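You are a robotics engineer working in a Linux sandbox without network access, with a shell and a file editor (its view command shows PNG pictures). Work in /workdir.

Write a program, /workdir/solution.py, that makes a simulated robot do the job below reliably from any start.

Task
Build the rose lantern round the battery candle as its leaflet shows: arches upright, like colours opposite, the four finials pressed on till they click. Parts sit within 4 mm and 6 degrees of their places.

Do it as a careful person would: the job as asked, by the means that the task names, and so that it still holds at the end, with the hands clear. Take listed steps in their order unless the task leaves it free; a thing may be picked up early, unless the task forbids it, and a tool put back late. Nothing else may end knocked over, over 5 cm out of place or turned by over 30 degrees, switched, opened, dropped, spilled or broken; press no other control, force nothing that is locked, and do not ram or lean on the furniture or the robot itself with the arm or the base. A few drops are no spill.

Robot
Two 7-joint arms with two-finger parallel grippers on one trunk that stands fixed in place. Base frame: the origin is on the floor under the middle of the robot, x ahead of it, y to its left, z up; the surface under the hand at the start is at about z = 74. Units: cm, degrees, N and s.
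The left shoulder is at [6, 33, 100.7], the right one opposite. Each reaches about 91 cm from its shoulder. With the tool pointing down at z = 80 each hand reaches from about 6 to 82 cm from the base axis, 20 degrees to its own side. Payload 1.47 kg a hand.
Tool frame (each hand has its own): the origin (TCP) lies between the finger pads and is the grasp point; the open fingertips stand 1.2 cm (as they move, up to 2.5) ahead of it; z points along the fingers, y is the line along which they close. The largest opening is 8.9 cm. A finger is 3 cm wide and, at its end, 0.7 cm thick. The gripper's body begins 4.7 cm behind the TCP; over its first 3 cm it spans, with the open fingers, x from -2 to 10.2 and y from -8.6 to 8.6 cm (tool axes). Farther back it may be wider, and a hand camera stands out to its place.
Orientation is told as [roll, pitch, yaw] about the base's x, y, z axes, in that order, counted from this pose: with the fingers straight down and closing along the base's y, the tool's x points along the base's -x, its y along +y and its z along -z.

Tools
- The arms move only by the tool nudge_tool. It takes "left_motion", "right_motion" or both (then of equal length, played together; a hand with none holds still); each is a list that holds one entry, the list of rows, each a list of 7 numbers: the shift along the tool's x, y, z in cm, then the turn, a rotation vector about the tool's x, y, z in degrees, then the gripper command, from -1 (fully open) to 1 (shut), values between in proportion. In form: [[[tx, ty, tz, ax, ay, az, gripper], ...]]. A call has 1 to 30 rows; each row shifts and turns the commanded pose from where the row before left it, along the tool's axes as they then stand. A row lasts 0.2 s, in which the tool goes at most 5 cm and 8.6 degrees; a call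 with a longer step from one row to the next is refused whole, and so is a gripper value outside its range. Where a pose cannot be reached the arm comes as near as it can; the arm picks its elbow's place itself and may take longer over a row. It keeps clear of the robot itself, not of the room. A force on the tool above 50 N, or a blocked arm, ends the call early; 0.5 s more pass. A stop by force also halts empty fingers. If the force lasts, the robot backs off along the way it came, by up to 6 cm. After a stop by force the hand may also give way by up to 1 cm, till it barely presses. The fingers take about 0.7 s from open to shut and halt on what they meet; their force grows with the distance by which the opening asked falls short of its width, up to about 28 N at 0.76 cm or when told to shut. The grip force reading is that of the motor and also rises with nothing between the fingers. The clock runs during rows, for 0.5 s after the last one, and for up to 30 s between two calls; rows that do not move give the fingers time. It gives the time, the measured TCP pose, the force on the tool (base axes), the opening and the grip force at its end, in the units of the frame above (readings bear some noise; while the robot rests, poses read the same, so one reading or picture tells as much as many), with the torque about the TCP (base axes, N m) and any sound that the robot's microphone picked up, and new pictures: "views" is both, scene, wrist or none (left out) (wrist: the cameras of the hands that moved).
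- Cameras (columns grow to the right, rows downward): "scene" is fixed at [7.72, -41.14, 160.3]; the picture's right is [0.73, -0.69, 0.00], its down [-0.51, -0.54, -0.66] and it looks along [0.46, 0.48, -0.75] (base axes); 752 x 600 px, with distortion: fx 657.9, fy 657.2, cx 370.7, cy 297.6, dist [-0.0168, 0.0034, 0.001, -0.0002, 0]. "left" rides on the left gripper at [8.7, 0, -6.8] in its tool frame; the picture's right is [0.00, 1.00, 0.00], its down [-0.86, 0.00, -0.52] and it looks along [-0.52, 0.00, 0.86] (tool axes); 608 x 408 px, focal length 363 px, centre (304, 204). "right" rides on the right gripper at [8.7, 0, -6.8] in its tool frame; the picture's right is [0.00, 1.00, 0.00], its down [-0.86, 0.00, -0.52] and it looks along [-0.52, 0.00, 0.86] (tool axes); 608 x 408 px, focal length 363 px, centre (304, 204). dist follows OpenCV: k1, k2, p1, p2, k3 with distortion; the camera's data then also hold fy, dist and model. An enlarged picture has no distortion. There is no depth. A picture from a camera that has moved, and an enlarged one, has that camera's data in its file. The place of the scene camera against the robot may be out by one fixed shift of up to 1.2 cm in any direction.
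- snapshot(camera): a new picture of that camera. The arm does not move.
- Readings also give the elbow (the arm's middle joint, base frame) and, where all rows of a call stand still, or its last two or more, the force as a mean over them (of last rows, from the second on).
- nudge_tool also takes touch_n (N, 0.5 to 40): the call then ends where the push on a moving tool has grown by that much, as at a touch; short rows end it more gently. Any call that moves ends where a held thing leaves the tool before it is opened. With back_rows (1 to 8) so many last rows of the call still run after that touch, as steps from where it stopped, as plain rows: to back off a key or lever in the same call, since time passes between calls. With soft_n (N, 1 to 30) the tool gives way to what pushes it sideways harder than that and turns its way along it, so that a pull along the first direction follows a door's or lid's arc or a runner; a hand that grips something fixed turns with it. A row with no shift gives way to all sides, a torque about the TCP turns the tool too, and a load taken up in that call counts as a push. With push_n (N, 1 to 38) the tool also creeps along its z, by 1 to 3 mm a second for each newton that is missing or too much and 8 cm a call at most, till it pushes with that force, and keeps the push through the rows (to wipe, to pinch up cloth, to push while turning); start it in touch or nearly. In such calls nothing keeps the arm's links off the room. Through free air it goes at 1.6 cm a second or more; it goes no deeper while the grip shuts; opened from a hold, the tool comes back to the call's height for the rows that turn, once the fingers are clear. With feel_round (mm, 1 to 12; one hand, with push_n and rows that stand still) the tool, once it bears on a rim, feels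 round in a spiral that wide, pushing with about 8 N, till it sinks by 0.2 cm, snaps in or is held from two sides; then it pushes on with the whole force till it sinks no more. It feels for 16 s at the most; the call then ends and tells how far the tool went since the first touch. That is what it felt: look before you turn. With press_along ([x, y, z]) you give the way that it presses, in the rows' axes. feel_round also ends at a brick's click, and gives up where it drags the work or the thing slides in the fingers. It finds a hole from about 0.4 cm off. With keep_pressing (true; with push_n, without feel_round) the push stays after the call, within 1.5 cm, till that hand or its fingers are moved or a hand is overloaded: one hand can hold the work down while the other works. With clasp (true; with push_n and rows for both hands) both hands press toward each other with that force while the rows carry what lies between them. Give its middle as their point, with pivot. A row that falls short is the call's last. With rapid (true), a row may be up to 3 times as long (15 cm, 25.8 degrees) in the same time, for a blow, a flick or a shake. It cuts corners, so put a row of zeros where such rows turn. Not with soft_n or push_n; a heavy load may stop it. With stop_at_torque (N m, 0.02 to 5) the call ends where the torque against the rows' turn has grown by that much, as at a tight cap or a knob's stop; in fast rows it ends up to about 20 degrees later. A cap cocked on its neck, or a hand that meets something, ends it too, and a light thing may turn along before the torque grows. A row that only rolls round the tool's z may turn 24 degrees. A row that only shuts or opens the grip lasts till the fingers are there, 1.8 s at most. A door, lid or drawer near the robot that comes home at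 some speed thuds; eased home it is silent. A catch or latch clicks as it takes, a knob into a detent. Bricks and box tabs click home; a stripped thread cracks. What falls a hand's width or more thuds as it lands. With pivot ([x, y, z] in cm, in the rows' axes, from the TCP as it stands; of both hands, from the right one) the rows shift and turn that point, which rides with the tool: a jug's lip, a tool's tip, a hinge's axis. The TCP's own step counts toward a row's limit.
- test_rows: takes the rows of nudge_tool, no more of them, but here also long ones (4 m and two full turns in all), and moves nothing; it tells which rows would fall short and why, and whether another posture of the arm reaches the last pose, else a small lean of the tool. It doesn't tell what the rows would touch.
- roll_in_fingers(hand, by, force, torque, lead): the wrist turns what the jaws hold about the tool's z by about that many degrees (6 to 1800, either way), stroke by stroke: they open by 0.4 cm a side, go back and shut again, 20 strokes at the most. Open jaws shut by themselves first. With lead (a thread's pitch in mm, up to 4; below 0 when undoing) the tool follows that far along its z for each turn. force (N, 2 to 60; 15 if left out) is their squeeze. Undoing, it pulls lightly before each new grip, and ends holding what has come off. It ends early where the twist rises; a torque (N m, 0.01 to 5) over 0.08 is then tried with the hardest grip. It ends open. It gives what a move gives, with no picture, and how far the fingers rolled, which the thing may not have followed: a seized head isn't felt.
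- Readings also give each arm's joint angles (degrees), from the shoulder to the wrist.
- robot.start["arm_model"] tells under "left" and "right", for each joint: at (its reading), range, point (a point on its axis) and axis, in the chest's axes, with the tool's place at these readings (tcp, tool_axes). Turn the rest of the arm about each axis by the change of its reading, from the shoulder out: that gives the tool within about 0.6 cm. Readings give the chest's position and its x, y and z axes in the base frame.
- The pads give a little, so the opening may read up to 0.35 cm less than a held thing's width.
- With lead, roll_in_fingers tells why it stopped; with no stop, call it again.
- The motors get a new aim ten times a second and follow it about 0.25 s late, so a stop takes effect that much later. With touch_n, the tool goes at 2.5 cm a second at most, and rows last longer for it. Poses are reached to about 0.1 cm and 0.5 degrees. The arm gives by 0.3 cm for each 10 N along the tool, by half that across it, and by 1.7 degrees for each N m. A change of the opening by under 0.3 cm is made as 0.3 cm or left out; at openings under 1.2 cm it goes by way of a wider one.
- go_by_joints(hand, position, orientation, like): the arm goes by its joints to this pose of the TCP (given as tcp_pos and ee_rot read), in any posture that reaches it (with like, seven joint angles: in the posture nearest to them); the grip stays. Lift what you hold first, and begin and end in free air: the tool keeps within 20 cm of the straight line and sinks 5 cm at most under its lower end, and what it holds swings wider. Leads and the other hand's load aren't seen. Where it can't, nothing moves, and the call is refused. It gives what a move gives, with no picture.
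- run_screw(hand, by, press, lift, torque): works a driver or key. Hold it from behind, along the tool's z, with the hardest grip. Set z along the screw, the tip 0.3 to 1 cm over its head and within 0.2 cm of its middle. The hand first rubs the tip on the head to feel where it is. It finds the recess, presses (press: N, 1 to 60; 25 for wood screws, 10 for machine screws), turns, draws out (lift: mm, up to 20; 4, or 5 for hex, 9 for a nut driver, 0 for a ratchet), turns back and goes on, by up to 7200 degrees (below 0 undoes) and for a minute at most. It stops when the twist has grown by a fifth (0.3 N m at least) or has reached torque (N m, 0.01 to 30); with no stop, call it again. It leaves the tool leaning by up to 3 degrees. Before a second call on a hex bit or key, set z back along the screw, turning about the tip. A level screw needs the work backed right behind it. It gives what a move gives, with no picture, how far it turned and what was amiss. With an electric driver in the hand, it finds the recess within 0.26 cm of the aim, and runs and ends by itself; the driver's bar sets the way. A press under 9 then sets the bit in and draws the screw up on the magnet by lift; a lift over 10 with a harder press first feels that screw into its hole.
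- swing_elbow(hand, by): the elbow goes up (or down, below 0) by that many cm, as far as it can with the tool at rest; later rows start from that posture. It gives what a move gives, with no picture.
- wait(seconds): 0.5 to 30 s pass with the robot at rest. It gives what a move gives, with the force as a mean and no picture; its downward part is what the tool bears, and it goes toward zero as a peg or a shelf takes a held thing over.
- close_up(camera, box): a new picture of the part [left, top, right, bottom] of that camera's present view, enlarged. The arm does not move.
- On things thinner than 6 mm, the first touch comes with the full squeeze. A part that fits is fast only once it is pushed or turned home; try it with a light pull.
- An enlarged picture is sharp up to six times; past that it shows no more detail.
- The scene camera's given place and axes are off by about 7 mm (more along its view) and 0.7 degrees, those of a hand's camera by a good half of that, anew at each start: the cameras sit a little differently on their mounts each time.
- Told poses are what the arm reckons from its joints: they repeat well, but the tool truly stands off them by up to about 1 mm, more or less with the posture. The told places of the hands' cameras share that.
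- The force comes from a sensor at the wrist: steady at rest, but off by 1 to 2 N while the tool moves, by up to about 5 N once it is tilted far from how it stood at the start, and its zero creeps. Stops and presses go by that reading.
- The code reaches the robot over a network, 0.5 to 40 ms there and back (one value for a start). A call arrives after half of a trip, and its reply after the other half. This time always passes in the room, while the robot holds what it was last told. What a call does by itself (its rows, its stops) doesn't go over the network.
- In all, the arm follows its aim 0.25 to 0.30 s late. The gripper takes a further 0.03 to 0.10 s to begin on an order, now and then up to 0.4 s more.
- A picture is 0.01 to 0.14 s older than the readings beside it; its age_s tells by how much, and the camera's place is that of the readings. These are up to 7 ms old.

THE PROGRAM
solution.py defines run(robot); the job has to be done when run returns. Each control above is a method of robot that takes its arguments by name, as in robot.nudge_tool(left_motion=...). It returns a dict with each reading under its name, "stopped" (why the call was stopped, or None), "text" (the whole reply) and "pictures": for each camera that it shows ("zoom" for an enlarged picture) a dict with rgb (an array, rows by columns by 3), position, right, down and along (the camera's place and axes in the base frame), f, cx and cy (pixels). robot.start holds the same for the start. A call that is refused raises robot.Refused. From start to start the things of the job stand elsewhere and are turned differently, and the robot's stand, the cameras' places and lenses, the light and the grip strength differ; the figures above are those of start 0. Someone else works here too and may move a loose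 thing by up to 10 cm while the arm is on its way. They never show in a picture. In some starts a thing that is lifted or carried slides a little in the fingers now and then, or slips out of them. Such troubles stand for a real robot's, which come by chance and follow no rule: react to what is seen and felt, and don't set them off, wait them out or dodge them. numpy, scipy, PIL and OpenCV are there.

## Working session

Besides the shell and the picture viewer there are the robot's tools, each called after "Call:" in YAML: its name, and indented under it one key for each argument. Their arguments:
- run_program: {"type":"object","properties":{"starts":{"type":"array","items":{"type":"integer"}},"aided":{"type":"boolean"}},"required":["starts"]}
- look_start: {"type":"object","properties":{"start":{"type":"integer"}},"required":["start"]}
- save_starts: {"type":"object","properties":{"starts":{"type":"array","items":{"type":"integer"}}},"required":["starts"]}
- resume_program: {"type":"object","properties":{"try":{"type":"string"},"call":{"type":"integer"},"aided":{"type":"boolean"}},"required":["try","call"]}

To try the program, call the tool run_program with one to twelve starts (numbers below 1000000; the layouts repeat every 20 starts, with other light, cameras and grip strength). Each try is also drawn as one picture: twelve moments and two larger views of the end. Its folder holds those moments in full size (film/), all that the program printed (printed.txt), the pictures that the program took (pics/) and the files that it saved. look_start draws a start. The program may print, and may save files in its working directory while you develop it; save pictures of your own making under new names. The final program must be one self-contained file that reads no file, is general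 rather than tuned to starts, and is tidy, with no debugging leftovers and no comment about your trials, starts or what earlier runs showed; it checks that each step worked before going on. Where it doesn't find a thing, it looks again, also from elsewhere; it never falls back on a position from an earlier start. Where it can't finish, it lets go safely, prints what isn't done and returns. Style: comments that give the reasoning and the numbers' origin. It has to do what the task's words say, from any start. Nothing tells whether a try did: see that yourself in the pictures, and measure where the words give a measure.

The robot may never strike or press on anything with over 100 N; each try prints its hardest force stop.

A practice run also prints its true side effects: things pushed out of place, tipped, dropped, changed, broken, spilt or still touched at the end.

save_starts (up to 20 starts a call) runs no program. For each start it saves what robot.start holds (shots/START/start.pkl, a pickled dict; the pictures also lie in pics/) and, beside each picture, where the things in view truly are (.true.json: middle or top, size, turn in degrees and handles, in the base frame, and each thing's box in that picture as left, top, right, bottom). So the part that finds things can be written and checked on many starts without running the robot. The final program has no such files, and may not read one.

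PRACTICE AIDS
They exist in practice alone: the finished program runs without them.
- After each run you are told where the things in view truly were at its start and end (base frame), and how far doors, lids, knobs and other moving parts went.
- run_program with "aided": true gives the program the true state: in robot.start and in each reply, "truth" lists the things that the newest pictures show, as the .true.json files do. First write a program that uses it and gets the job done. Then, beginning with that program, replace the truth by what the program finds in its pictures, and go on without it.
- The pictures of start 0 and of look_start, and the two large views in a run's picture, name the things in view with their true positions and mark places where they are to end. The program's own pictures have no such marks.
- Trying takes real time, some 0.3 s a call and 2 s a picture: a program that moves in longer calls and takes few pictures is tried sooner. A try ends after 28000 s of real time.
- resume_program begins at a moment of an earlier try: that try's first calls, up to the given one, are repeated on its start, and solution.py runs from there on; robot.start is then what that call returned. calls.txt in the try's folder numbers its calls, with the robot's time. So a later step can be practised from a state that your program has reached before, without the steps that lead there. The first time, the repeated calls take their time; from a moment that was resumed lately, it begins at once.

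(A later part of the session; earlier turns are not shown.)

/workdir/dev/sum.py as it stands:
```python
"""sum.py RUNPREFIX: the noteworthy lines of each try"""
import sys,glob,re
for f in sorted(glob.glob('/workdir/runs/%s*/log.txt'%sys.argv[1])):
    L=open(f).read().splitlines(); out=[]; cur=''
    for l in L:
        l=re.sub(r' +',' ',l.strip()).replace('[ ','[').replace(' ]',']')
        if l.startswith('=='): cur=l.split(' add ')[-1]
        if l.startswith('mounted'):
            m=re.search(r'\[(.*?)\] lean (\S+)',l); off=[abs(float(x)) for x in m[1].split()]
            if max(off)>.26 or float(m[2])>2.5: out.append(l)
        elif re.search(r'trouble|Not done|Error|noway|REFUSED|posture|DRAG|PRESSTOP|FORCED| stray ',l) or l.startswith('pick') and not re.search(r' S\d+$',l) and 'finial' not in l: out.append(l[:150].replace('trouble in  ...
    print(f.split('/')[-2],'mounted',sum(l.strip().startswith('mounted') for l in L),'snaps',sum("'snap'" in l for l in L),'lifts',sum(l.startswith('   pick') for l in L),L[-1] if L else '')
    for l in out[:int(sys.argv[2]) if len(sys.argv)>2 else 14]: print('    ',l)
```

Call:
run_program:
  starts: [0,1,2,5,6,7,9,10]
  aided: true

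```text
start 0: the program ran to its end; ended at 1307 s after 603 calls; force stops 0; side effects: none; picture: runs/031_start0/film.png
truly, at the start (base frame, cm): lantern plinth middle [50.5, -1.0, 75.2], turned -173.0 degrees; grooved post middle [50.0, 12.0, 81.3], turned -90.0 degrees; red window panel middle [50.2, 22.0, 79.5], turned -90.0 degrees; grooved post middle [55.0, 12.0, 81.3], turned -90.0 degrees; green window panel middle [55.2, 22.0, 79.5], turned -90.0 degrees; grooved post middle [60.0, 12.0, 81.3], turned -90.0 degrees; red window panel middle [60.2, 22.0, 79.5], turned -90.0 degrees; grooved post middle [65.0, 12.0, 81.3], turned -90.0 degrees; green window panel middle [65.2, 22.0, 79.5], turned -90.0 degrees; lantern crown middle [62.0, -21.8, 75.6], turned -90.0 degrees; battery candle middle [60.2, -33.3, 76.3], turned -43.0 degrees; finial middle [41.1, -23.7, 74.8], turned 119.0 degrees; finial middle [52.5, -22.8, 75.2], turned 160.0 degrees; finial middle [53.7, -31.9, 75.2], turned 35.0 degrees; finial middle [48.9, -30.6, 75.2], turned 65.0 degrees; lantern parts tray middle [58.0, -25.3, 74.6], turned -90.0 degrees
truly, at the end (base frame, cm): lantern plinth middle [50.5, -1.0, 75.2], turned -173.0 degrees; grooved post middle [61.4, 12.6, 76.8], turned -85.0 degrees; red window panel middle [50.2, 22.0, 79.5], turned -90.0 degrees; grooved post middle [54.4, 4.0, 81.5], turned -83.0 degrees; green window panel middle [55.2, 22.0, 79.5], turned -90.0 degrees; grooved post middle [45.5, 2.9, 81.5], turned -83.0 degrees; red window panel middle [60.2, 22.0, 79.5], turned -90.0 degrees; grooved post middle [46.6, -6.0, 81.5], turned -173.0 degrees; green window panel middle [65.2, 22.0, 79.5], turned -90.0 degrees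; lantern crown middle [62.0, -21.8, 75.6], turned -90.0 degrees; battery candle middle [50.6, -0.9, 77.8], turned -99.0 degrees; finial middle [41.1, -23.7, 74.8], turned 119.0 degrees; finial middle [52.6, -22.6, 75.2], turned 71.0 degrees; finial middle [53.7, -31.7, 75.2], turned 88.0 degrees; finial middle [49.1, -30.5, 75.2], turned 18.0 degrees; folded cream t-shirt middle [55.5, -50.4, 77.1], turned -89.0 degrees
[603] Not done: post, red panel, red panel, green panel, green panel, crown, finial, finial, finial, finial.

start 1: the program ran to its end; ended at 741 s after 327 calls; force stops 0; side effects: lamp panel1 is still touched; picture: runs/031_start1/film.png
truly, at the start (base frame, cm): lantern plinth middle [56.1, -1.5, 75.2], turned 174.0 degrees; grooved post middle [50.0, 12.0, 81.3], turned -90.0 degrees; red window panel middle [50.2, 22.0, 79.5], turned -90.0 degrees; grooved post middle [55.0, 12.0, 81.3], turned -90.0 degrees; green window panel middle [55.2, 22.0, 79.5], turned -90.0 degrees; grooved post middle [60.0, 12.0, 81.3], turned -90.0 degrees; red window panel middle [60.2, 22.0, 79.5], turned -90.0 degrees; grooved post middle [65.0, 12.0, 81.3], turned -90.0 degrees; green window panel middle [65.2, 22.0, 79.5], turned -90.0 degrees; lantern crown middle [62.0, -21.8, 75.6], turned -90.0 degrees; battery candle middle [48.3, -34.0, 76.3], turned 150.0 degrees; finial middle [37.8, -17.3, 74.8], turned 144.0 degrees; finial middle [53.3, -22.8, 75.2], turned 69.0 degrees; finial middle [54.4, -31.0, 75.2], turned -90.0 degrees; finial middle [68.5, -34.0, 75.2], turned 157.0 degrees; panel rack middle [57.5, 18.0, 75.0], turned -90.0 degrees
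truly, at the end (base frame, cm): lantern plinth middle [56.2, -1.5, 75.2], turned 174.0 degrees; grooved post middle [52.1, 3.4, 81.5], turned -96.0 degrees; red window panel middle [60.7, -1.8, 81.3], turned -95.0 degrees; grooved post middle [60.3, -6.3, 81.5], turned -96.0 degrees; green window panel middle [41.7, 35.6, 102.8], turned -51.0 degrees; grooved post middle [61.1, 2.6, 81.5], turned -96.0 degrees; red window panel middle [51.6, -1.1, 81.3], turned -95.0 degrees; grooved post middle [51.2, -5.5, 81.5], turned -96.0 degrees; green window panel middle [65.2, 22.0, 79.5], turned -90.0 degrees; lantern crown middle [62.0, -21.8, 75.6], turned -90.0 degrees; battery candle middle [56.2, -1.4, 77.8], turned 175.0 degrees; finial middle [37.8, -17.3, 74.8], turned 144.0 degrees; finial middle [53.1, -22.7, 75.2], turned 159.0 degrees; finial middle [54.2, -31.1, 75.2], turned -170.0 degrees; finial middle [68.6, -34.2, 75.2], turned -70.0 degrees; folded cream t-shirt middle [55.5, -50.4, 77.1], turned -89.0 degrees
[327] Not done: green panel, green panel, crown, finial, finial, finial, finial.

start 2: the program ran to its end; ended at 1232 s after 544 calls; force stops 0; side effects: none; picture: runs/031_start2/film.png
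truly, at the start (base frame, cm): lantern plinth middle [51.2, -7.8, 75.2], turned -28.0 degrees; grooved post middle [50.0, 7.0, 81.3], turned -90.0 degrees; red window panel middle [50.2, 17.0, 79.5], turned -90.0 degrees; grooved post middle [55.0, 7.0, 81.3], turned -90.0 degrees; green window panel middle [55.2, 17.0, 79.5], turned -90.0 degrees; grooved post middle [60.0, 7.0, 81.3], turned -90.0 degrees; red window panel middle [60.2, 17.0, 79.5], turned -90.0 degrees; grooved post middle [65.0, 7.0, 81.3], turned -90.0 degrees; green window panel middle [65.2, 17.0, 79.5], turned -90.0 degrees; lantern crown middle [62.0, -26.8, 75.6], turned -90.0 degrees; battery candle middle [59.3, -38.7, 76.3], turned -112.0 degrees; finial middle [48.0, -21.9, 75.2], turned 21.0 degrees; finial middle [54.7, -40.2, 75.2], turned 65.0 degrees; finial middle [66.7, -39.2, 75.2], turned 104.0 degrees; finial middle [47.5, -32.1, 75.2], turned 6.0 degrees; lantern parts tray middle [58.0, -30.3, 74.6], turned -90.0 degrees
truly, at the end (base frame, cm): lantern plinth middle [51.2, -7.8, 75.2], turned -28.0 degrees; grooved post middle [49.3, -1.7, 81.5], turned -118.0 degrees; red window panel middle [50.2, 17.0, 79.5], turned -90.0 degrees; grooved post middle [55.0, 7.0, 81.3], turned -90.0 degrees; green window panel middle [55.2, 17.0, 79.5], turned -90.0 degrees; grooved post middle [38.9, -6.4, 74.8], turned 66.0 degrees; red window panel middle [60.2, 17.0, 79.5], turned -90.0 degrees; grooved post middle [57.2, -5.9, 81.5], turned -118.0 degrees; green window panel middle [65.2, 17.0, 79.5], turned -90.0 degrees; lantern crown middle [62.0, -26.8, 75.6], turned -90.0 degrees; battery candle middle [51.2, -7.7, 77.8], turned -84.0 degrees; finial middle [48.0,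 -21.9, 75.2], turned 21.0 degrees; finial middle [54.7, -40.2, 75.2], turned 65.0 degrees; finial middle [66.7, -39.2, 75.2], turned 104.0 degrees; finial middle [47.5, -32.1, 75.2], turned 6.0 degrees; folded cream t-shirt middle [55.5, -55.4, 77.1], turned -89.0 degrees
[544] Not done: post, post, red panel, red panel, green panel, green panel, crown, finial, finial, finial, finial.

start 5: the program ran to its end; ended at 1209 s after 538 calls; force stops 0; side effects: none; picture: runs/031_start5/film.png
truly, at the start (base frame, cm): lantern plinth middle [51.1, -2.8, 75.2], turned 4.0 degrees; grooved post middle [50.0, 12.0, 81.3], turned -90.0 degrees; red window panel middle [50.2, 22.0, 79.5], turned -90.0 degrees; grooved post middle [55.0, 12.0, 81.3], turned -90.0 degrees; green window panel middle [55.2, 22.0, 79.5], turned -90.0 degrees; grooved post middle [60.0, 12.0, 81.3], turned -90.0 degrees; red window panel middle [60.2, 22.0, 79.5], turned -90.0 degrees; grooved post middle [65.0, 12.0, 81.3], turned -90.0 degrees; green window panel middle [65.2, 22.0, 79.5], turned -90.0 degrees; lantern crown middle [62.0, -21.8, 75.6], turned -90.0 degrees; battery candle middle [56.5, -32.1, 76.3], turned -1.0 degrees; finial middle [50.5, -22.8, 75.6], turned -90.0 degrees; finial middle [69.0, -31.6, 75.2], turned 46.0 degrees; finial middle [47.5, -19.1, 75.2], turned 5.0 degrees; panel rack middle [57.5, 18.0, 75.0], turned -90.0 degrees; lantern parts tray middle [58.0, -25.3, 74.6], turned -90.0 degrees
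truly, at the end (base frame, cm): lantern plinth middle [51.1, -2.8, 75.2], turned 4.0 degrees; grooved post middle [38.8, -3.3, 74.8], turned 151.0 degrees; red window panel middle [50.2, 22.0, 79.5], turned -90.0 degrees; grooved post middle [55.3, 2.0, 81.5], turned -86.0 degrees; green window panel middle [55.2, 22.0, 79.5], turned -90.0 degrees; grooved post middle [46.3, 1.4, 81.5], turned -86.0 degrees; red window panel middle [60.2, 22.0, 79.5], turned -90.0 degrees; grooved post middle [55.9, -7.0, 81.5], turned -177.0 degrees; green window panel middle [65.2, 22.0, 79.5], turned -90.0 degrees; lantern crown middle [62.0, -21.8, 75.6], turned -90.0 degrees; battery candle middle [51.2, -2.7, 77.8], turned -27.0 degrees; finial middle [38.7, -23.6, 74.8], turned -147.0 degrees; finial middle [50.5, -22.8, 75.6], turned -90.0 degrees; finial middle [69.0, -31.6, 75.2], turned 46.0 degrees; finial middle [47.5, -19.1, 75.2], turned 5.0 degrees; folded cream t-shirt middle [55.5, -50.4, 77.1], turned -89.0 degrees
[538] Not done: post, red panel, red panel, green panel, green panel, crown, finial, finial, finial, finial.

start 6: the program ran to its end; ended at 2109 s after 1033 calls; force stops 0; side effects: lamp frame was dropped, not set down; picture: runs/031_start6/film.png
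truly, at the start (base frame, cm): lantern plinth middle [64.5, 6.6, 75.2], turned 109.0 degrees; grooved post middle [50.0, 22.0, 81.3], turned -90.0 degrees; red window panel middle [50.2, 32.0, 79.5], turned -90.0 degrees; grooved post middle [55.0, 22.0, 81.3], turned -90.0 degrees; green window panel middle [55.2, 32.0, 79.5], turned -90.0 degrees; grooved post middle [60.0, 22.0, 81.3], turned -90.0 degrees; red window panel middle [60.2, 32.0, 79.5], turned -90.0 degrees; grooved post middle [65.0, 22.0, 81.3], turned -90.0 degrees; green window panel middle [65.2, 32.0, 79.5], turned -90.0 degrees; lantern crown middle [62.0, -11.8, 75.6], turned -90.0 degrees; battery candle middle [63.4, -24.2, 76.3], turned 159.0 degrees; finial middle [39.6, -8.7, 74.8], turned 4.0 degrees; finial middle [55.8, -24.8, 75.2], turned 84.0 degrees; finial middle [47.4, -8.7, 75.2], turned -28.0 degrees; finial middle [49.1, -21.4, 75.2], turned -1.0 degrees; panel rack middle [57.5, 28.0, 75.0], turned -90.0 degrees
truly, at the end (base frame, cm): lantern plinth middle [64.6, 6.5, 75.2], turned 109.0 degrees; grooved post middle [70.2, 3.7, 81.5], turned -71.0 degrees; red window panel middle [66.0, 2.3, 81.3], turned -161.0 degrees; grooved post middle [61.7, 0.8, 81.5], turned -162.0 degrees; green window panel middle [60.4, 5.0, 81.3], turned -71.0 degrees; grooved post middle [67.4, 12.2, 81.5], turned -72.0 degrees; red window panel middle [63.2, 10.8, 81.3], turned 18.0 degrees; grooved post middle [58.9, 9.4, 81.5], turned 109.0 degrees; green window panel middle [68.8, 7.9, 81.3], turned -72.0 degrees; lantern crown middle [64.6, 6.5, 86.8], turned -71.0 degrees; battery candle middle [64.6, 6.6, 77.8], turned 117.0 degrees; finial middle [67.4, 12.2, 88.5], turned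 109.0 degrees; finial middle [58.9, 9.3, 88.5], turned 41.0 degrees; finial middle [61.7, 0.8, 88.5], turned 30.0 degrees; finial middle [70.2, 3.7, 88.5], turned 124.0 degrees; folded cream t-shirt middle [55.5, -40.4, 77.1], turned -89.0 degrees
[1033] Done: the lantern is built.

start 7: the program ran to its end; ended at 1992 s after 986 calls; force stops 0; side effects: none; picture: runs/031_start7/film.png
truly, at the start (base frame, cm): lantern plinth middle [56.0, 1.6, 75.2], turned -35.0 degrees; grooved post middle [50.3, 17.9, 81.3], turned -95.0 degrees; red window panel middle [51.4, 27.9, 79.5], turned -95.0 degrees; grooved post middle [55.3, 17.5, 81.3], turned -95.0 degrees; green window panel middle [56.4, 27.4, 79.5], turned -95.0 degrees; grooved post middle [60.3, 17.0, 81.3], turned -95.0 degrees; red window panel middle [61.4, 27.0, 79.5], turned -95.0 degrees; grooved post middle [65.2, 16.6, 81.3], turned -95.0 degrees; green window panel middle [66.3, 26.5, 79.5], turned -95.0 degrees; lantern crown middle [62.0, -16.8, 75.6], turned -90.0 degrees; battery candle middle [51.6, -27.4, 76.3], turned -14.0 degrees; finial middle [39.6, -22.1, 74.8], turned -139.0 degrees; finial middle [50.8, -22.1, 75.2], turned -75.0 degrees; finial middle [56.6, -25.9, 75.2], turned 13.0 degrees; finial middle [68.7, -27.0, 75.2], turned 139.0 degrees; panel rack middle [58.3, 23.2, 75.0], turned -95.0 degrees
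truly, at the end (base frame, cm): lantern plinth middle [56.0, 1.6, 75.2], turned -36.0 degrees; grooved post middle [49.7, 0.6, 81.5], turned -126.0 degrees; red window panel middle [59.6, -1.0, 81.3], turned 54.0 degrees; grooved post middle [62.3, 2.6, 81.5], turned -126.0 degrees; green window panel middle [58.7, 5.3, 81.3], turned -36.0 degrees; grooved post middle [55.0, 7.9, 81.5], turned -126.0 degrees; red window panel middle [52.4, 4.3, 81.3], turned 54.0 degrees; grooved post middle [57.0, -4.7, 81.5], turned 54.0 degrees; green window panel middle [53.4, -2.0, 81.3], turned -36.0 degrees; lantern crown middle [56.0, 1.7, 86.8], turned 54.0 degrees; battery candle middle [56.1, 1.7, 77.8], turned -50.0 degrees; finial middle [49.7, 0.6, 88.5], turned 85.0 degrees; finial middle [57.0, -4.6, 88.5], turned -51.0 degrees; finial middle [62.3, 2.6, 88.5], turned -81.0 degrees; finial middle [55.0, 7.9, 88.5], turned -20.0 degrees; folded cream t-shirt middle [55.5, -45.4, 77.1], turned -89.0 degrees
[986] Done: the lantern is built.

start 9: the program ran to its end; ended at 1474 s after 670 calls; force stops 0; side effects: none; picture: runs/031_start9/film.png
truly, at the start (base frame, cm): lantern plinth middle [70.1, -14.1, 75.2], turned 78.0 degrees; grooved post middle [60.0, 2.0, 81.3], turned -90.0 degrees; red window panel middle [60.2, 12.0, 79.5], turned -90.0 degrees; grooved post middle [65.0, 2.0, 81.3], turned -90.0 degrees; green window panel middle [65.2, 12.0, 79.5], turned -90.0 degrees; grooved post middle [70.0, 2.0, 81.3], turned -90.0 degrees; red window panel middle [70.2, 12.0, 79.5], turned -90.0 degrees; grooved post middle [75.0, 2.0, 81.3], turned -90.0 degrees; green window panel middle [75.2, 12.0, 79.5], turned -90.0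 degrees; lantern crown middle [72.0, -31.8, 75.6], turned -90.0 degrees; battery candle middle [78.3, -44.6, 76.3], turned -147.0 degrees; finial middle [63.3, -26.2, 75.2], turned -125.0 degrees; finial middle [73.0, -42.8, 75.2], turned 15.0 degrees; finial middle [65.6, -45.0, 75.2], turned 46.0 degrees; finial middle [64.5, -41.6, 75.2], turned 26.0 degrees; lantern parts tray middle [68.0, -35.3, 74.6], turned -90.0 degrees
truly, at the end (base frame, cm): lantern plinth middle [70.1, -14.1, 75.2], turned 78.0 degrees; grooved post middle [73.6, -19.4, 81.5], turned -101.0 degrees; red window panel middle [60.2, 12.0, 79.5], turned -90.0 degrees; grooved post middle [64.8, -17.6, 81.5], turned 169.0 degrees; green window panel middle [65.2, 12.0, 79.5], turned -90.0 degrees; grooved post middle [76.7, -6.8, 74.8], turned 73.0 degrees; red window panel middle [70.2, 12.0, 79.5], turned -90.0 degrees; grooved post middle [75.0, 2.0, 81.3], turned -90.0 degrees; green window panel middle [75.2, 12.0, 79.5], turned -90.0 degrees; lantern crown middle [72.1, -31.9, 75.6], turned -90.0 degrees; battery candle middle [70.1, -14.1, 77.8], turned -76.0 degrees; finial middle [63.3, -26.1, 75.2], turned 144.0 degrees; finial middle [73.0, -42.7, 75.2], turned 105.0 degrees; finial middle [65.7, -44.9, 75.2], turned 92.0 degrees; finial middle [64.7, -41.5, 75.2], turned 71.0 degrees
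[670] Not done: post, post, red panel, red panel, green panel, green panel, crown, finial, finial, finial, finial.

start 10: the program ran to its end; ended at 1404 s after 586 calls; force stops 0; side effects: none; picture: runs/031_start10/film.png
truly, at the start (base frame, cm): lantern plinth middle [62.8, -2.1, 75.2], turned 67.0 degrees; grooved post middle [59.5, 13.0, 81.3], turned -95.0 degrees; red window panel middle [60.6, 23.0, 79.5], turned -95.0 degrees; grooved post middle [64.5, 12.6, 81.3], turned -95.0 degrees; green window panel middle [65.6, 22.5, 79.5], turned -95.0 degrees; grooved post middle [69.5, 12.2, 81.3], turned -95.0 degrees; red window panel middle [70.6, 22.1, 79.5], turned -95.0 degrees; grooved post middle [74.5, 11.7, 81.3], turned -95.0 degrees; green window panel middle [75.5, 21.7, 79.5], turned -95.0 degrees; lantern crown middle [72.0, -21.8, 75.6], turned -90.0 degrees; battery candle middle [74.7, -34.2, 76.3], turned 101.0 degrees; finial middle [47.9, -13.1, 74.8], turned 130.0 degrees; finial middle [57.7, -23.0, 75.2], turned -133.0 degrees; finial middle [64.3, -35.4, 75.2], turned 23.0 degrees; finial middle [59.9, -26.9, 75.2], turned 42.0 degrees; lantern parts tray middle [68.0, -25.3, 74.6], turned -90.0 degrees
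truly, at the end (base frame, cm): lantern plinth middle [62.8, -2.1, 75.2], turned 67.0 degrees; grooved post middle [59.1, 14.1, 81.3], turned -98.0 degrees; red window panel middle [60.8, 23.9, 79.5], turned -98.0 degrees; grooved post middle [64.1, 13.4, 81.3], turned -98.0 degrees; green window panel middle [65.7, 23.3, 79.5], turned -98.0 degrees; grooved post middle [53.6, 0.7, 74.8], turned 66.0 degrees; red window panel middle [70.7, 22.6, 79.5], turned -98.0 degrees; grooved post middle [73.9, 12.1, 81.3], turned -98.0 degrees; green window panel middle [75.6, 21.9, 79.5], turned -98.0 degrees; lantern crown middle [72.0, -21.8, 75.6], turned -90.0 degrees; battery candle middle [62.9, -2.1, 77.8], turned 137.0 degrees; finial middle [47.9, -13.1, 74.8], turned 130.0 degrees; finial middle [57.9, -23.2, 75.2], turned -45.0 degrees; finial middle [64.4, -35.2, 75.2], turned 71.0 degrees; finial middle [59.9, -26.7, 75.2], turned 105.0 degrees; folded cream t-shirt middle [65.5, -50.4, 77.1], turned -89.0 degrees
[586] Not done: post, post, post, post, red panel, red panel, green panel, green panel, crown, finial, finial, finial, finial.
```

```bash
cd /workdir; for k in 0 2 5; do python dev/sum.py 031_start$k 34 | cut -c1-170; done
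```

```text
031_start0 mounted 4 snaps 0 lifts 17 cpu 417 s
     [52] !pick: the candle isn't where it was seen
     mounted candle [-0.12 -0.01 -0.27] lean 0.1
     [156] FORCED post [61.1 12. 81.2]
     [156] !mount: forced
     [177] stray post post?(63.9,12.8,76.6|L90 h5) 80+71 67+59 0+-78 67+59 true err [2.52 0.21 -0.15] tilt 90
     [185] posture left [49. 4. 91.] [27. 10. 22. 123. -62. 57. 119.] plan [52. 10. -4. 123. -58. 54. 117.]
     [186] stray post post?(64.0,12.8,76.7|L89 h5) 92+68 63+54 0+0 65+54 true err [2.57 0.2 -0.05] tilt 90
     pick right post(64.0,12.8,76.7|L89 h5) tool yaw -174 tilt 25 C3
     [197] !pick: the post isn't where it was seen
     [219] stray post post?(63.9,12.8,76.6|L89 h5) 82+69 60+56 0+-79 60+56 true err [2.48 0.19 -0.16] tilt 90
     [228] stray post post?(64.0,12.8,76.8|L89 h5) 94+75 65+60 0+0 65+60 true err [2.55 0.2 -0.04] tilt 90
     pick left post(64.0,12.8,76.8|L89 h5) tool yaw -174 tilt 25 C3
     [237] !pick: the post isn't where it was seen
     [258] stray post post?(63.9,12.8,76.7|L89 h5) 82+70 60+52 0+-74 61+53 true err [2.47 0.18 -0.09] tilt 90
     [267] stray post post?(64.0,12.8,76.7|L89 h5) 89+70 65+56 50+54 65+56 true err [2.55 0.21 -0.06] tilt 90
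     pick left post(64.0,12.8,76.7|L89 h5) tool yaw -174 tilt 25 C3
     [276] !pick: the post isn't where it was seen
     [297] stray post post?(63.9,12.8,76.7|L89 h5) 92+71 66+54 0+-76 66+54 true err [2.47 0.18 -0.05] tilt 90
     [306] stray post post?(64.0,12.8,76.8|L89 h5) 92+64 63+51 45+47 64+51 true err [2.55 0.23 0.04] tilt 90
     pick right post(64.0,12.8,76.8|L89 h5) tool yaw -174 tilt 25 C3
     [317] !pick: the post isn't where it was seen
     [339] stray post post?(63.9,12.8,76.7|L89 h5) 83+72 68+59 0+-78 68+59 true err [2.5 0.19 -0.06] tilt 90
     [348] stray post post?(64.0,12.8,76.8|L89 h5) 93+72 65+58 65+58 67+57 true err [2.57 0.2 -0.02] tilt 90
     pick right post(64.0,12.8,76.8|L89 h5) tool yaw -174 tilt 25 C3
     [359] !pick: the post isn't where it was seen
     [381] stray post post?(63.9,12.8,76.6|L89 h5) 81+72 54+57 61+61 61+61 true err [2.48 0.22 -0.18] tilt 90
     [390] stray post post?(63.9,12.8,76.9|L89 h5) 89+43 61+31 63+38 61+30 true err [2.53 0.22 0.06] tilt 90
     pick left post(63.9,12.8,76.9|L89 h5) tool yaw -174 tilt 25 C3
     [399] !pick: the post isn't where it was seen
     [420] stray post post?(63.8,12.8,76.7|L89 h5) 82+75 0+-74 60+58 true err [2.43 0.17 -0.06] tilt 90
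     [429] stray post post?(64.0,12.8,76.9|L89 h5) 91+64 63+51 63+51 63+51 true err [2.55 0.21 0.06] tilt 90
     pick left post(64.0,12.8,76.9|L89 h5) tool yaw -174 tilt 25 C3
     [438] !pick: the post isn't where it was seen
     [459] stray post post?(63.9,12.8,76.8|L89 h5) 86+64 87+64 67+48 66+47 true err [2.46 0.17 -0.01] tilt 90
031_start2 mounted 3 snaps 0 lifts 15 cpu 386 s
     [126] FORCED post [46.5 0.8 97.2]
     [126] !mount: forced
     [146] stray post post?(41.1,-10.4,74.8|L90 h-113) 75+37 52+41 63+33 62+32 true err [-1.21 -2.02 -0.] tilt 90
     [156] stray post post?(41.2,-10.6,74.8|L90 h-113) 91+77 68+64 0+-12 68+64 true err [-1.1 -2.19 -0.02] tilt 90
     [156] DRAG post(41.2,-10.6,74.8|L90 h-113)
     [173] stray post post?(37.8,-8.6,74.8|L89 h-113) 89+76 61+62 0+-4 60+62 true err [-1.08 -2.18 -0.04] tilt 90
     pick left post(37.8,-8.6,74.8|L89 h-113) tool yaw -113 tilt 29 R4
     [179] !pick: the post isn't where it was seen
     [202] stray post post?(37.8,-8.5,74.7|L90 h-113) 84+57 84+57 66+47 62+47 true err [-1.11 -2.12 -0.1] tilt 90
     [210] stray post post?(37.8,-8.6,74.8|L90 h-113) 92+77 92+77 67+64 66+64 true err [-1.09 -2.19 -0.05] tilt 90
     pick left post(37.8,-8.6,74.8|L90 h-113) tool yaw -113 tilt 30 R4
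     [216] !pick: the post isn't where it was seen
     [238] stray post post?(37.8,-8.4,74.7|L90 h-113) 73+49 59+46 74+49 57+43 true err [-1.12 -2.03 -0.09] tilt 90
     [246] stray post post?(37.8,-8.6,74.8|L90 h-113) 91+77 66+64 0+-1 66+64 true err [-1.08 -2.19 -0.04] tilt 90
     pick left post(37.8,-8.6,74.8|L90 h-113) tool yaw -113 tilt 30 R4
     [252] !pick: the post isn't where it was seen
     [274] stray post post?(37.8,-8.5,74.7|L90 h-113) 77+52 77+52 61+46 60+45 true err [-1.09 -2.1 -0.08] tilt 90
     [282] stray post post?(37.8,-8.6,74.8|L89 h-113) 91+77 0+0 0+-23 67+64 true err [-1.08 -2.19 -0.04] tilt 90
     pick left post(37.8,-8.6,74.8|L89 h-113) tool yaw -113 tilt 29 R4
     [288] !pick: the post isn't where it was seen
     [310] stray post post?(37.8,-8.5,74.7|L90 h-113) 78+51 55+45 78+50 54+45 true err [-1.12 -2.13 -0.08] tilt 90
     [318] stray post post?(37.8,-8.6,74.8|L89 h-113) 92+77 0+0 0+-23 68+64 true err [-1.09 -2.17 -0.03] tilt 90
     pick left post(37.8,-8.6,74.8|L89 h-113) tool yaw -113 tilt 29 R4
     [324] !pick: the post isn't where it was seen
     [346] stray post post?(37.8,-8.5,74.7|L91 h-113) 81+56 67+49 62+47 60+47 true err [-1.08 -2.1 -0.07] tilt 90
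     [354] stray post post?(37.8,-8.6,74.8|L90 h-113) 90+77 65+66 66+64 66+63 true err [-1.08 -2.19 -0.04] tilt 90
     pick left post(37.8,-8.6,74.8|L90 h-113) tool yaw -113 tilt 30 R4
     [360] !pick: the post isn't where it was seen
     [382] stray post post?(37.8,-8.3,74.6|L89 h-113) 72+32 58+43 72+35 58+42 true err [-1.1 -1.88 -0.23] tilt 90
     [390] stray post post?(37.8,-8.6,74.8|L89 h-113) 89+77 65+64 0+0 64+64 true err [-1.07 -2.19 -0.02] tilt 90
     pick left post(37.8,-8.6,74.8|L89 h-113) tool yaw -113 tilt 29 R4
     [396] !pick: the post isn't where it was seen
     [418] stray post post?(37.8,-8.5,74.7|L91 h-113) 76+53 76+52 63+46 63+45 true err [-1.07 -2.06 -0.1] tilt 90
     [426] stray post post?(37.8,-8.6,74.8|L89 h-113) 91+77 63+66 65+64 65+64 true err [-1.09 -2.18 -0.04] tilt 90
031_start5 mounted 4 snaps 0 lifts 16 cpu 418 s
     [134] FORCED post [47. -7.6 79.3]
     [134] !mount: forced
     [156] stray post post?(40.0,-1.4,74.6|L90 h60) 78+65 59+55 22+-46 59+54 true err [1.16 1.95 -0.21] tilt 90
     [163] stray post post?(40.0,-1.3,74.7|L89 h60) 94+77 72+61 69+53 69+54 true err [1.2 2.02 -0.08] tilt 90
     pick left post(40.0,-1.3,74.7|L89 h60) tool yaw 60 tilt 0 C0
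     [171] !pick: the post isn't where it was seen
     [192] stray post post?(39.9,-1.3,74.6|L90 h60) 86+63 65+56 75+53 74+53 true err [1.15 2.04 -0.22] tilt 90
     [199] stray post post?(40.0,-1.3,74.7|L89 h60) 94+78 94+78 68+52 67+55 true err [1.19 2.01 -0.08] tilt 90
     pick left post(40.0,-1.3,74.7|L89 h60) tool yaw 60 tilt 0 C0
     [207] !pick: the post isn't where it was seen
     [228] stray post post?(39.3,-2.3,74.6|L89 h60) 63+33 64+32 65+50 68+46 true err [0.49 0.96 -0.17] tilt 90
     [235] stray post post?(40.0,-1.3,74.7|L89 h60) 93+69 92+69 67+51 67+52 true err [1.19 2.01 -0.08] tilt 90
     pick left post(40.0,-1.3,74.7|L89 h60) tool yaw 60 tilt 0 C0
     [243] !pick: the post isn't where it was seen
     [264] stray post post?(40.0,-1.3,74.6|L89 h60) 75+65 72+54 61+41 62+42 true err [1.19 1.99 -0.16] tilt 90
     [271] stray post post?(40.0,-1.3,74.7|L89 h60) 94+78 69+57 68+53 68+55 true err [1.19 2.02 -0.08] tilt 90
     pick left post(40.0,-1.3,74.7|L89 h60) tool yaw 60 tilt 0 C0
     [279] !pick: the post isn't where it was seen
     [300] stray post post?(40.0,-1.3,74.6|L90 h60) 79+65 59+43 22+-48 59+54 true err [1.17 1.96 -0.21] tilt 90
     [307] stray post post?(40.0,-1.3,74.7|L89 h60) 94+78 70+54 68+55 68+57 true err [1.19 2.01 -0.08] tilt 90
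     pick right post(40.0,-1.3,74.7|L89 h60) tool yaw -119 tilt 0 C1
     [316] !pick: the post isn't where it was seen
     [337] stray post post?(40.0,-1.2,74.6|L90 h60) 86+63 86+62 75+52 74+51 true err [1.16 2.06 -0.18] tilt 90
     [344] stray post post?(40.0,-1.3,74.7|L89 h60) 95+77 69+53 15+-6 69+54 true err [1.19 2.01 -0.09] tilt 90
     pick left post(40.0,-1.3,74.7|L89 h60) tool yaw 60 tilt 0 C0
     [352] !pick: the post isn't where it was seen
     [373] stray post post?(39.9,-1.4,74.6|L89 h60) 75+54 62+47 69+52 69+52 true err [1.08 1.87 -0.23] tilt 90
     [380] stray post post?(40.0,-1.3,74.7|L89 h60) 95+78 69+60 17+-7 69+56 true err [1.2 2.02 -0.08] tilt 90
     pick left post(40.0,-1.3,74.7|L89 h60) tool yaw 60 tilt 0 C0
     [388] !pick: the post isn't where it was seen
     [409] stray post post?(40.0,-1.3,74.6|L89 h60) 76+64 76+62 56+52 61+53 true err [1.18 1.99 -0.16] tilt 90
     [416] stray post post?(40.0,-1.3,74.7|L89 h60) 95+78 69+59 0+-3 68+57 true err [1.19 2.01 -0.09] tilt 90
     pick left post(40.0,-1.3,74.7|L89 h60) tool yaw 60 tilt 0 C0
     [424] !pick: the post isn't where it was seen
```

```bash
cd /workdir && cat tmp/mc1.txt tmp/mc2.txt | grep -c ' ok '; cat tmp/mc1.txt tmp/mc2.txt | grep -v ' ok ' | cut -c1-230
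```

```text
24
Traceback (most recent call last):
  File "/workdir/dev/mc.py", line 25, in <module>
    P(k,NAMES[shape],n,part.middle.round(1),'h%d'%heading(part.pose.R[:,2]),'plinth',job.plinth.pose.p[:2].round(),one(job,shape)[:260],flush=True)
                                                                                                                   ~~~^^^^^^^^^^^
  File "/workdir/dev/st.py", line 32, in one
    try: job.add(shape,a)
         ~~~~~~~^^^^^^^^^
  File "<string>", line 1941, in add
  File "<string>", line 1918, in fetch
  File "<string>", line 1909, in bring_on
  File "/workdir/dev/plan.py", line 42, in pc
    def pc(s,p): LOG.append('PUSH'); _pc(s,p)
                                     ~~~^^^^^
  File "<string>", line 1811, in drag
  File "/workdir/dev/plan.py", line 46, in tt
    try: return _tt(s,*a)
                ~~~^^^^^^
  File "<string>", line 1787, in touch_top
  File "<string>", line 1552, in send
  File "/workdir/dev/plan.py", line 25, in grip
    h.asked=w; h.robot.state[h.side+'_gripper_width']=w if w else h.cell.want; h.cell.note(h.robot.state)
                                                                  ^^^^^^^^^^^
AttributeError: 'Builder' object has no attribute 'want'
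Traceback (most recent call last):
  File "/workdir/dev/mc.py", line 25, in <module>
    P(k,NAMES[shape],n,part.middle.round(1),'h%d'%heading(part.pose.R[:,2]),'plinth',job.plinth.pose.p[:2].round(),one(job,shape)[:260],flush=True)
                                                                                                                   ~~~^^^^^^^^^^^
  File "/workdir/dev/st.py", line 32, in one
    try: job.add(shape,a)
         ~~~~~~~^^^^^^^^^
  File "<string>", line 1941, in add
  File "<string>", line 1918, in fetch
  File "<string>", line 1909, in bring_on
  File "/workdir/dev/plan.py", line 42, in pc
    def pc(s,p): LOG.append('PUSH'); _pc(s,p)
                                     ~~~^^^^^
  File "<string>", line 1811, in drag
  File "/workdir/dev/plan.py", line 46, in tt
    try: return _tt(s,*a)
                ~~~^^^^^^
  File "<string>", line 1787, in touch_top
  File "<string>", line 1552, in send
  File "/workdir/dev/plan.py", line 25, in grip
    h.asked=w; h.robot.state[h.side+'_gripper_width']=w if w else h.cell.want; h.cell.note(h.robot.state)
                                                                  ^^^^^^^^^^^
AttributeError: 'Builder' object has no attribute 'want'
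```

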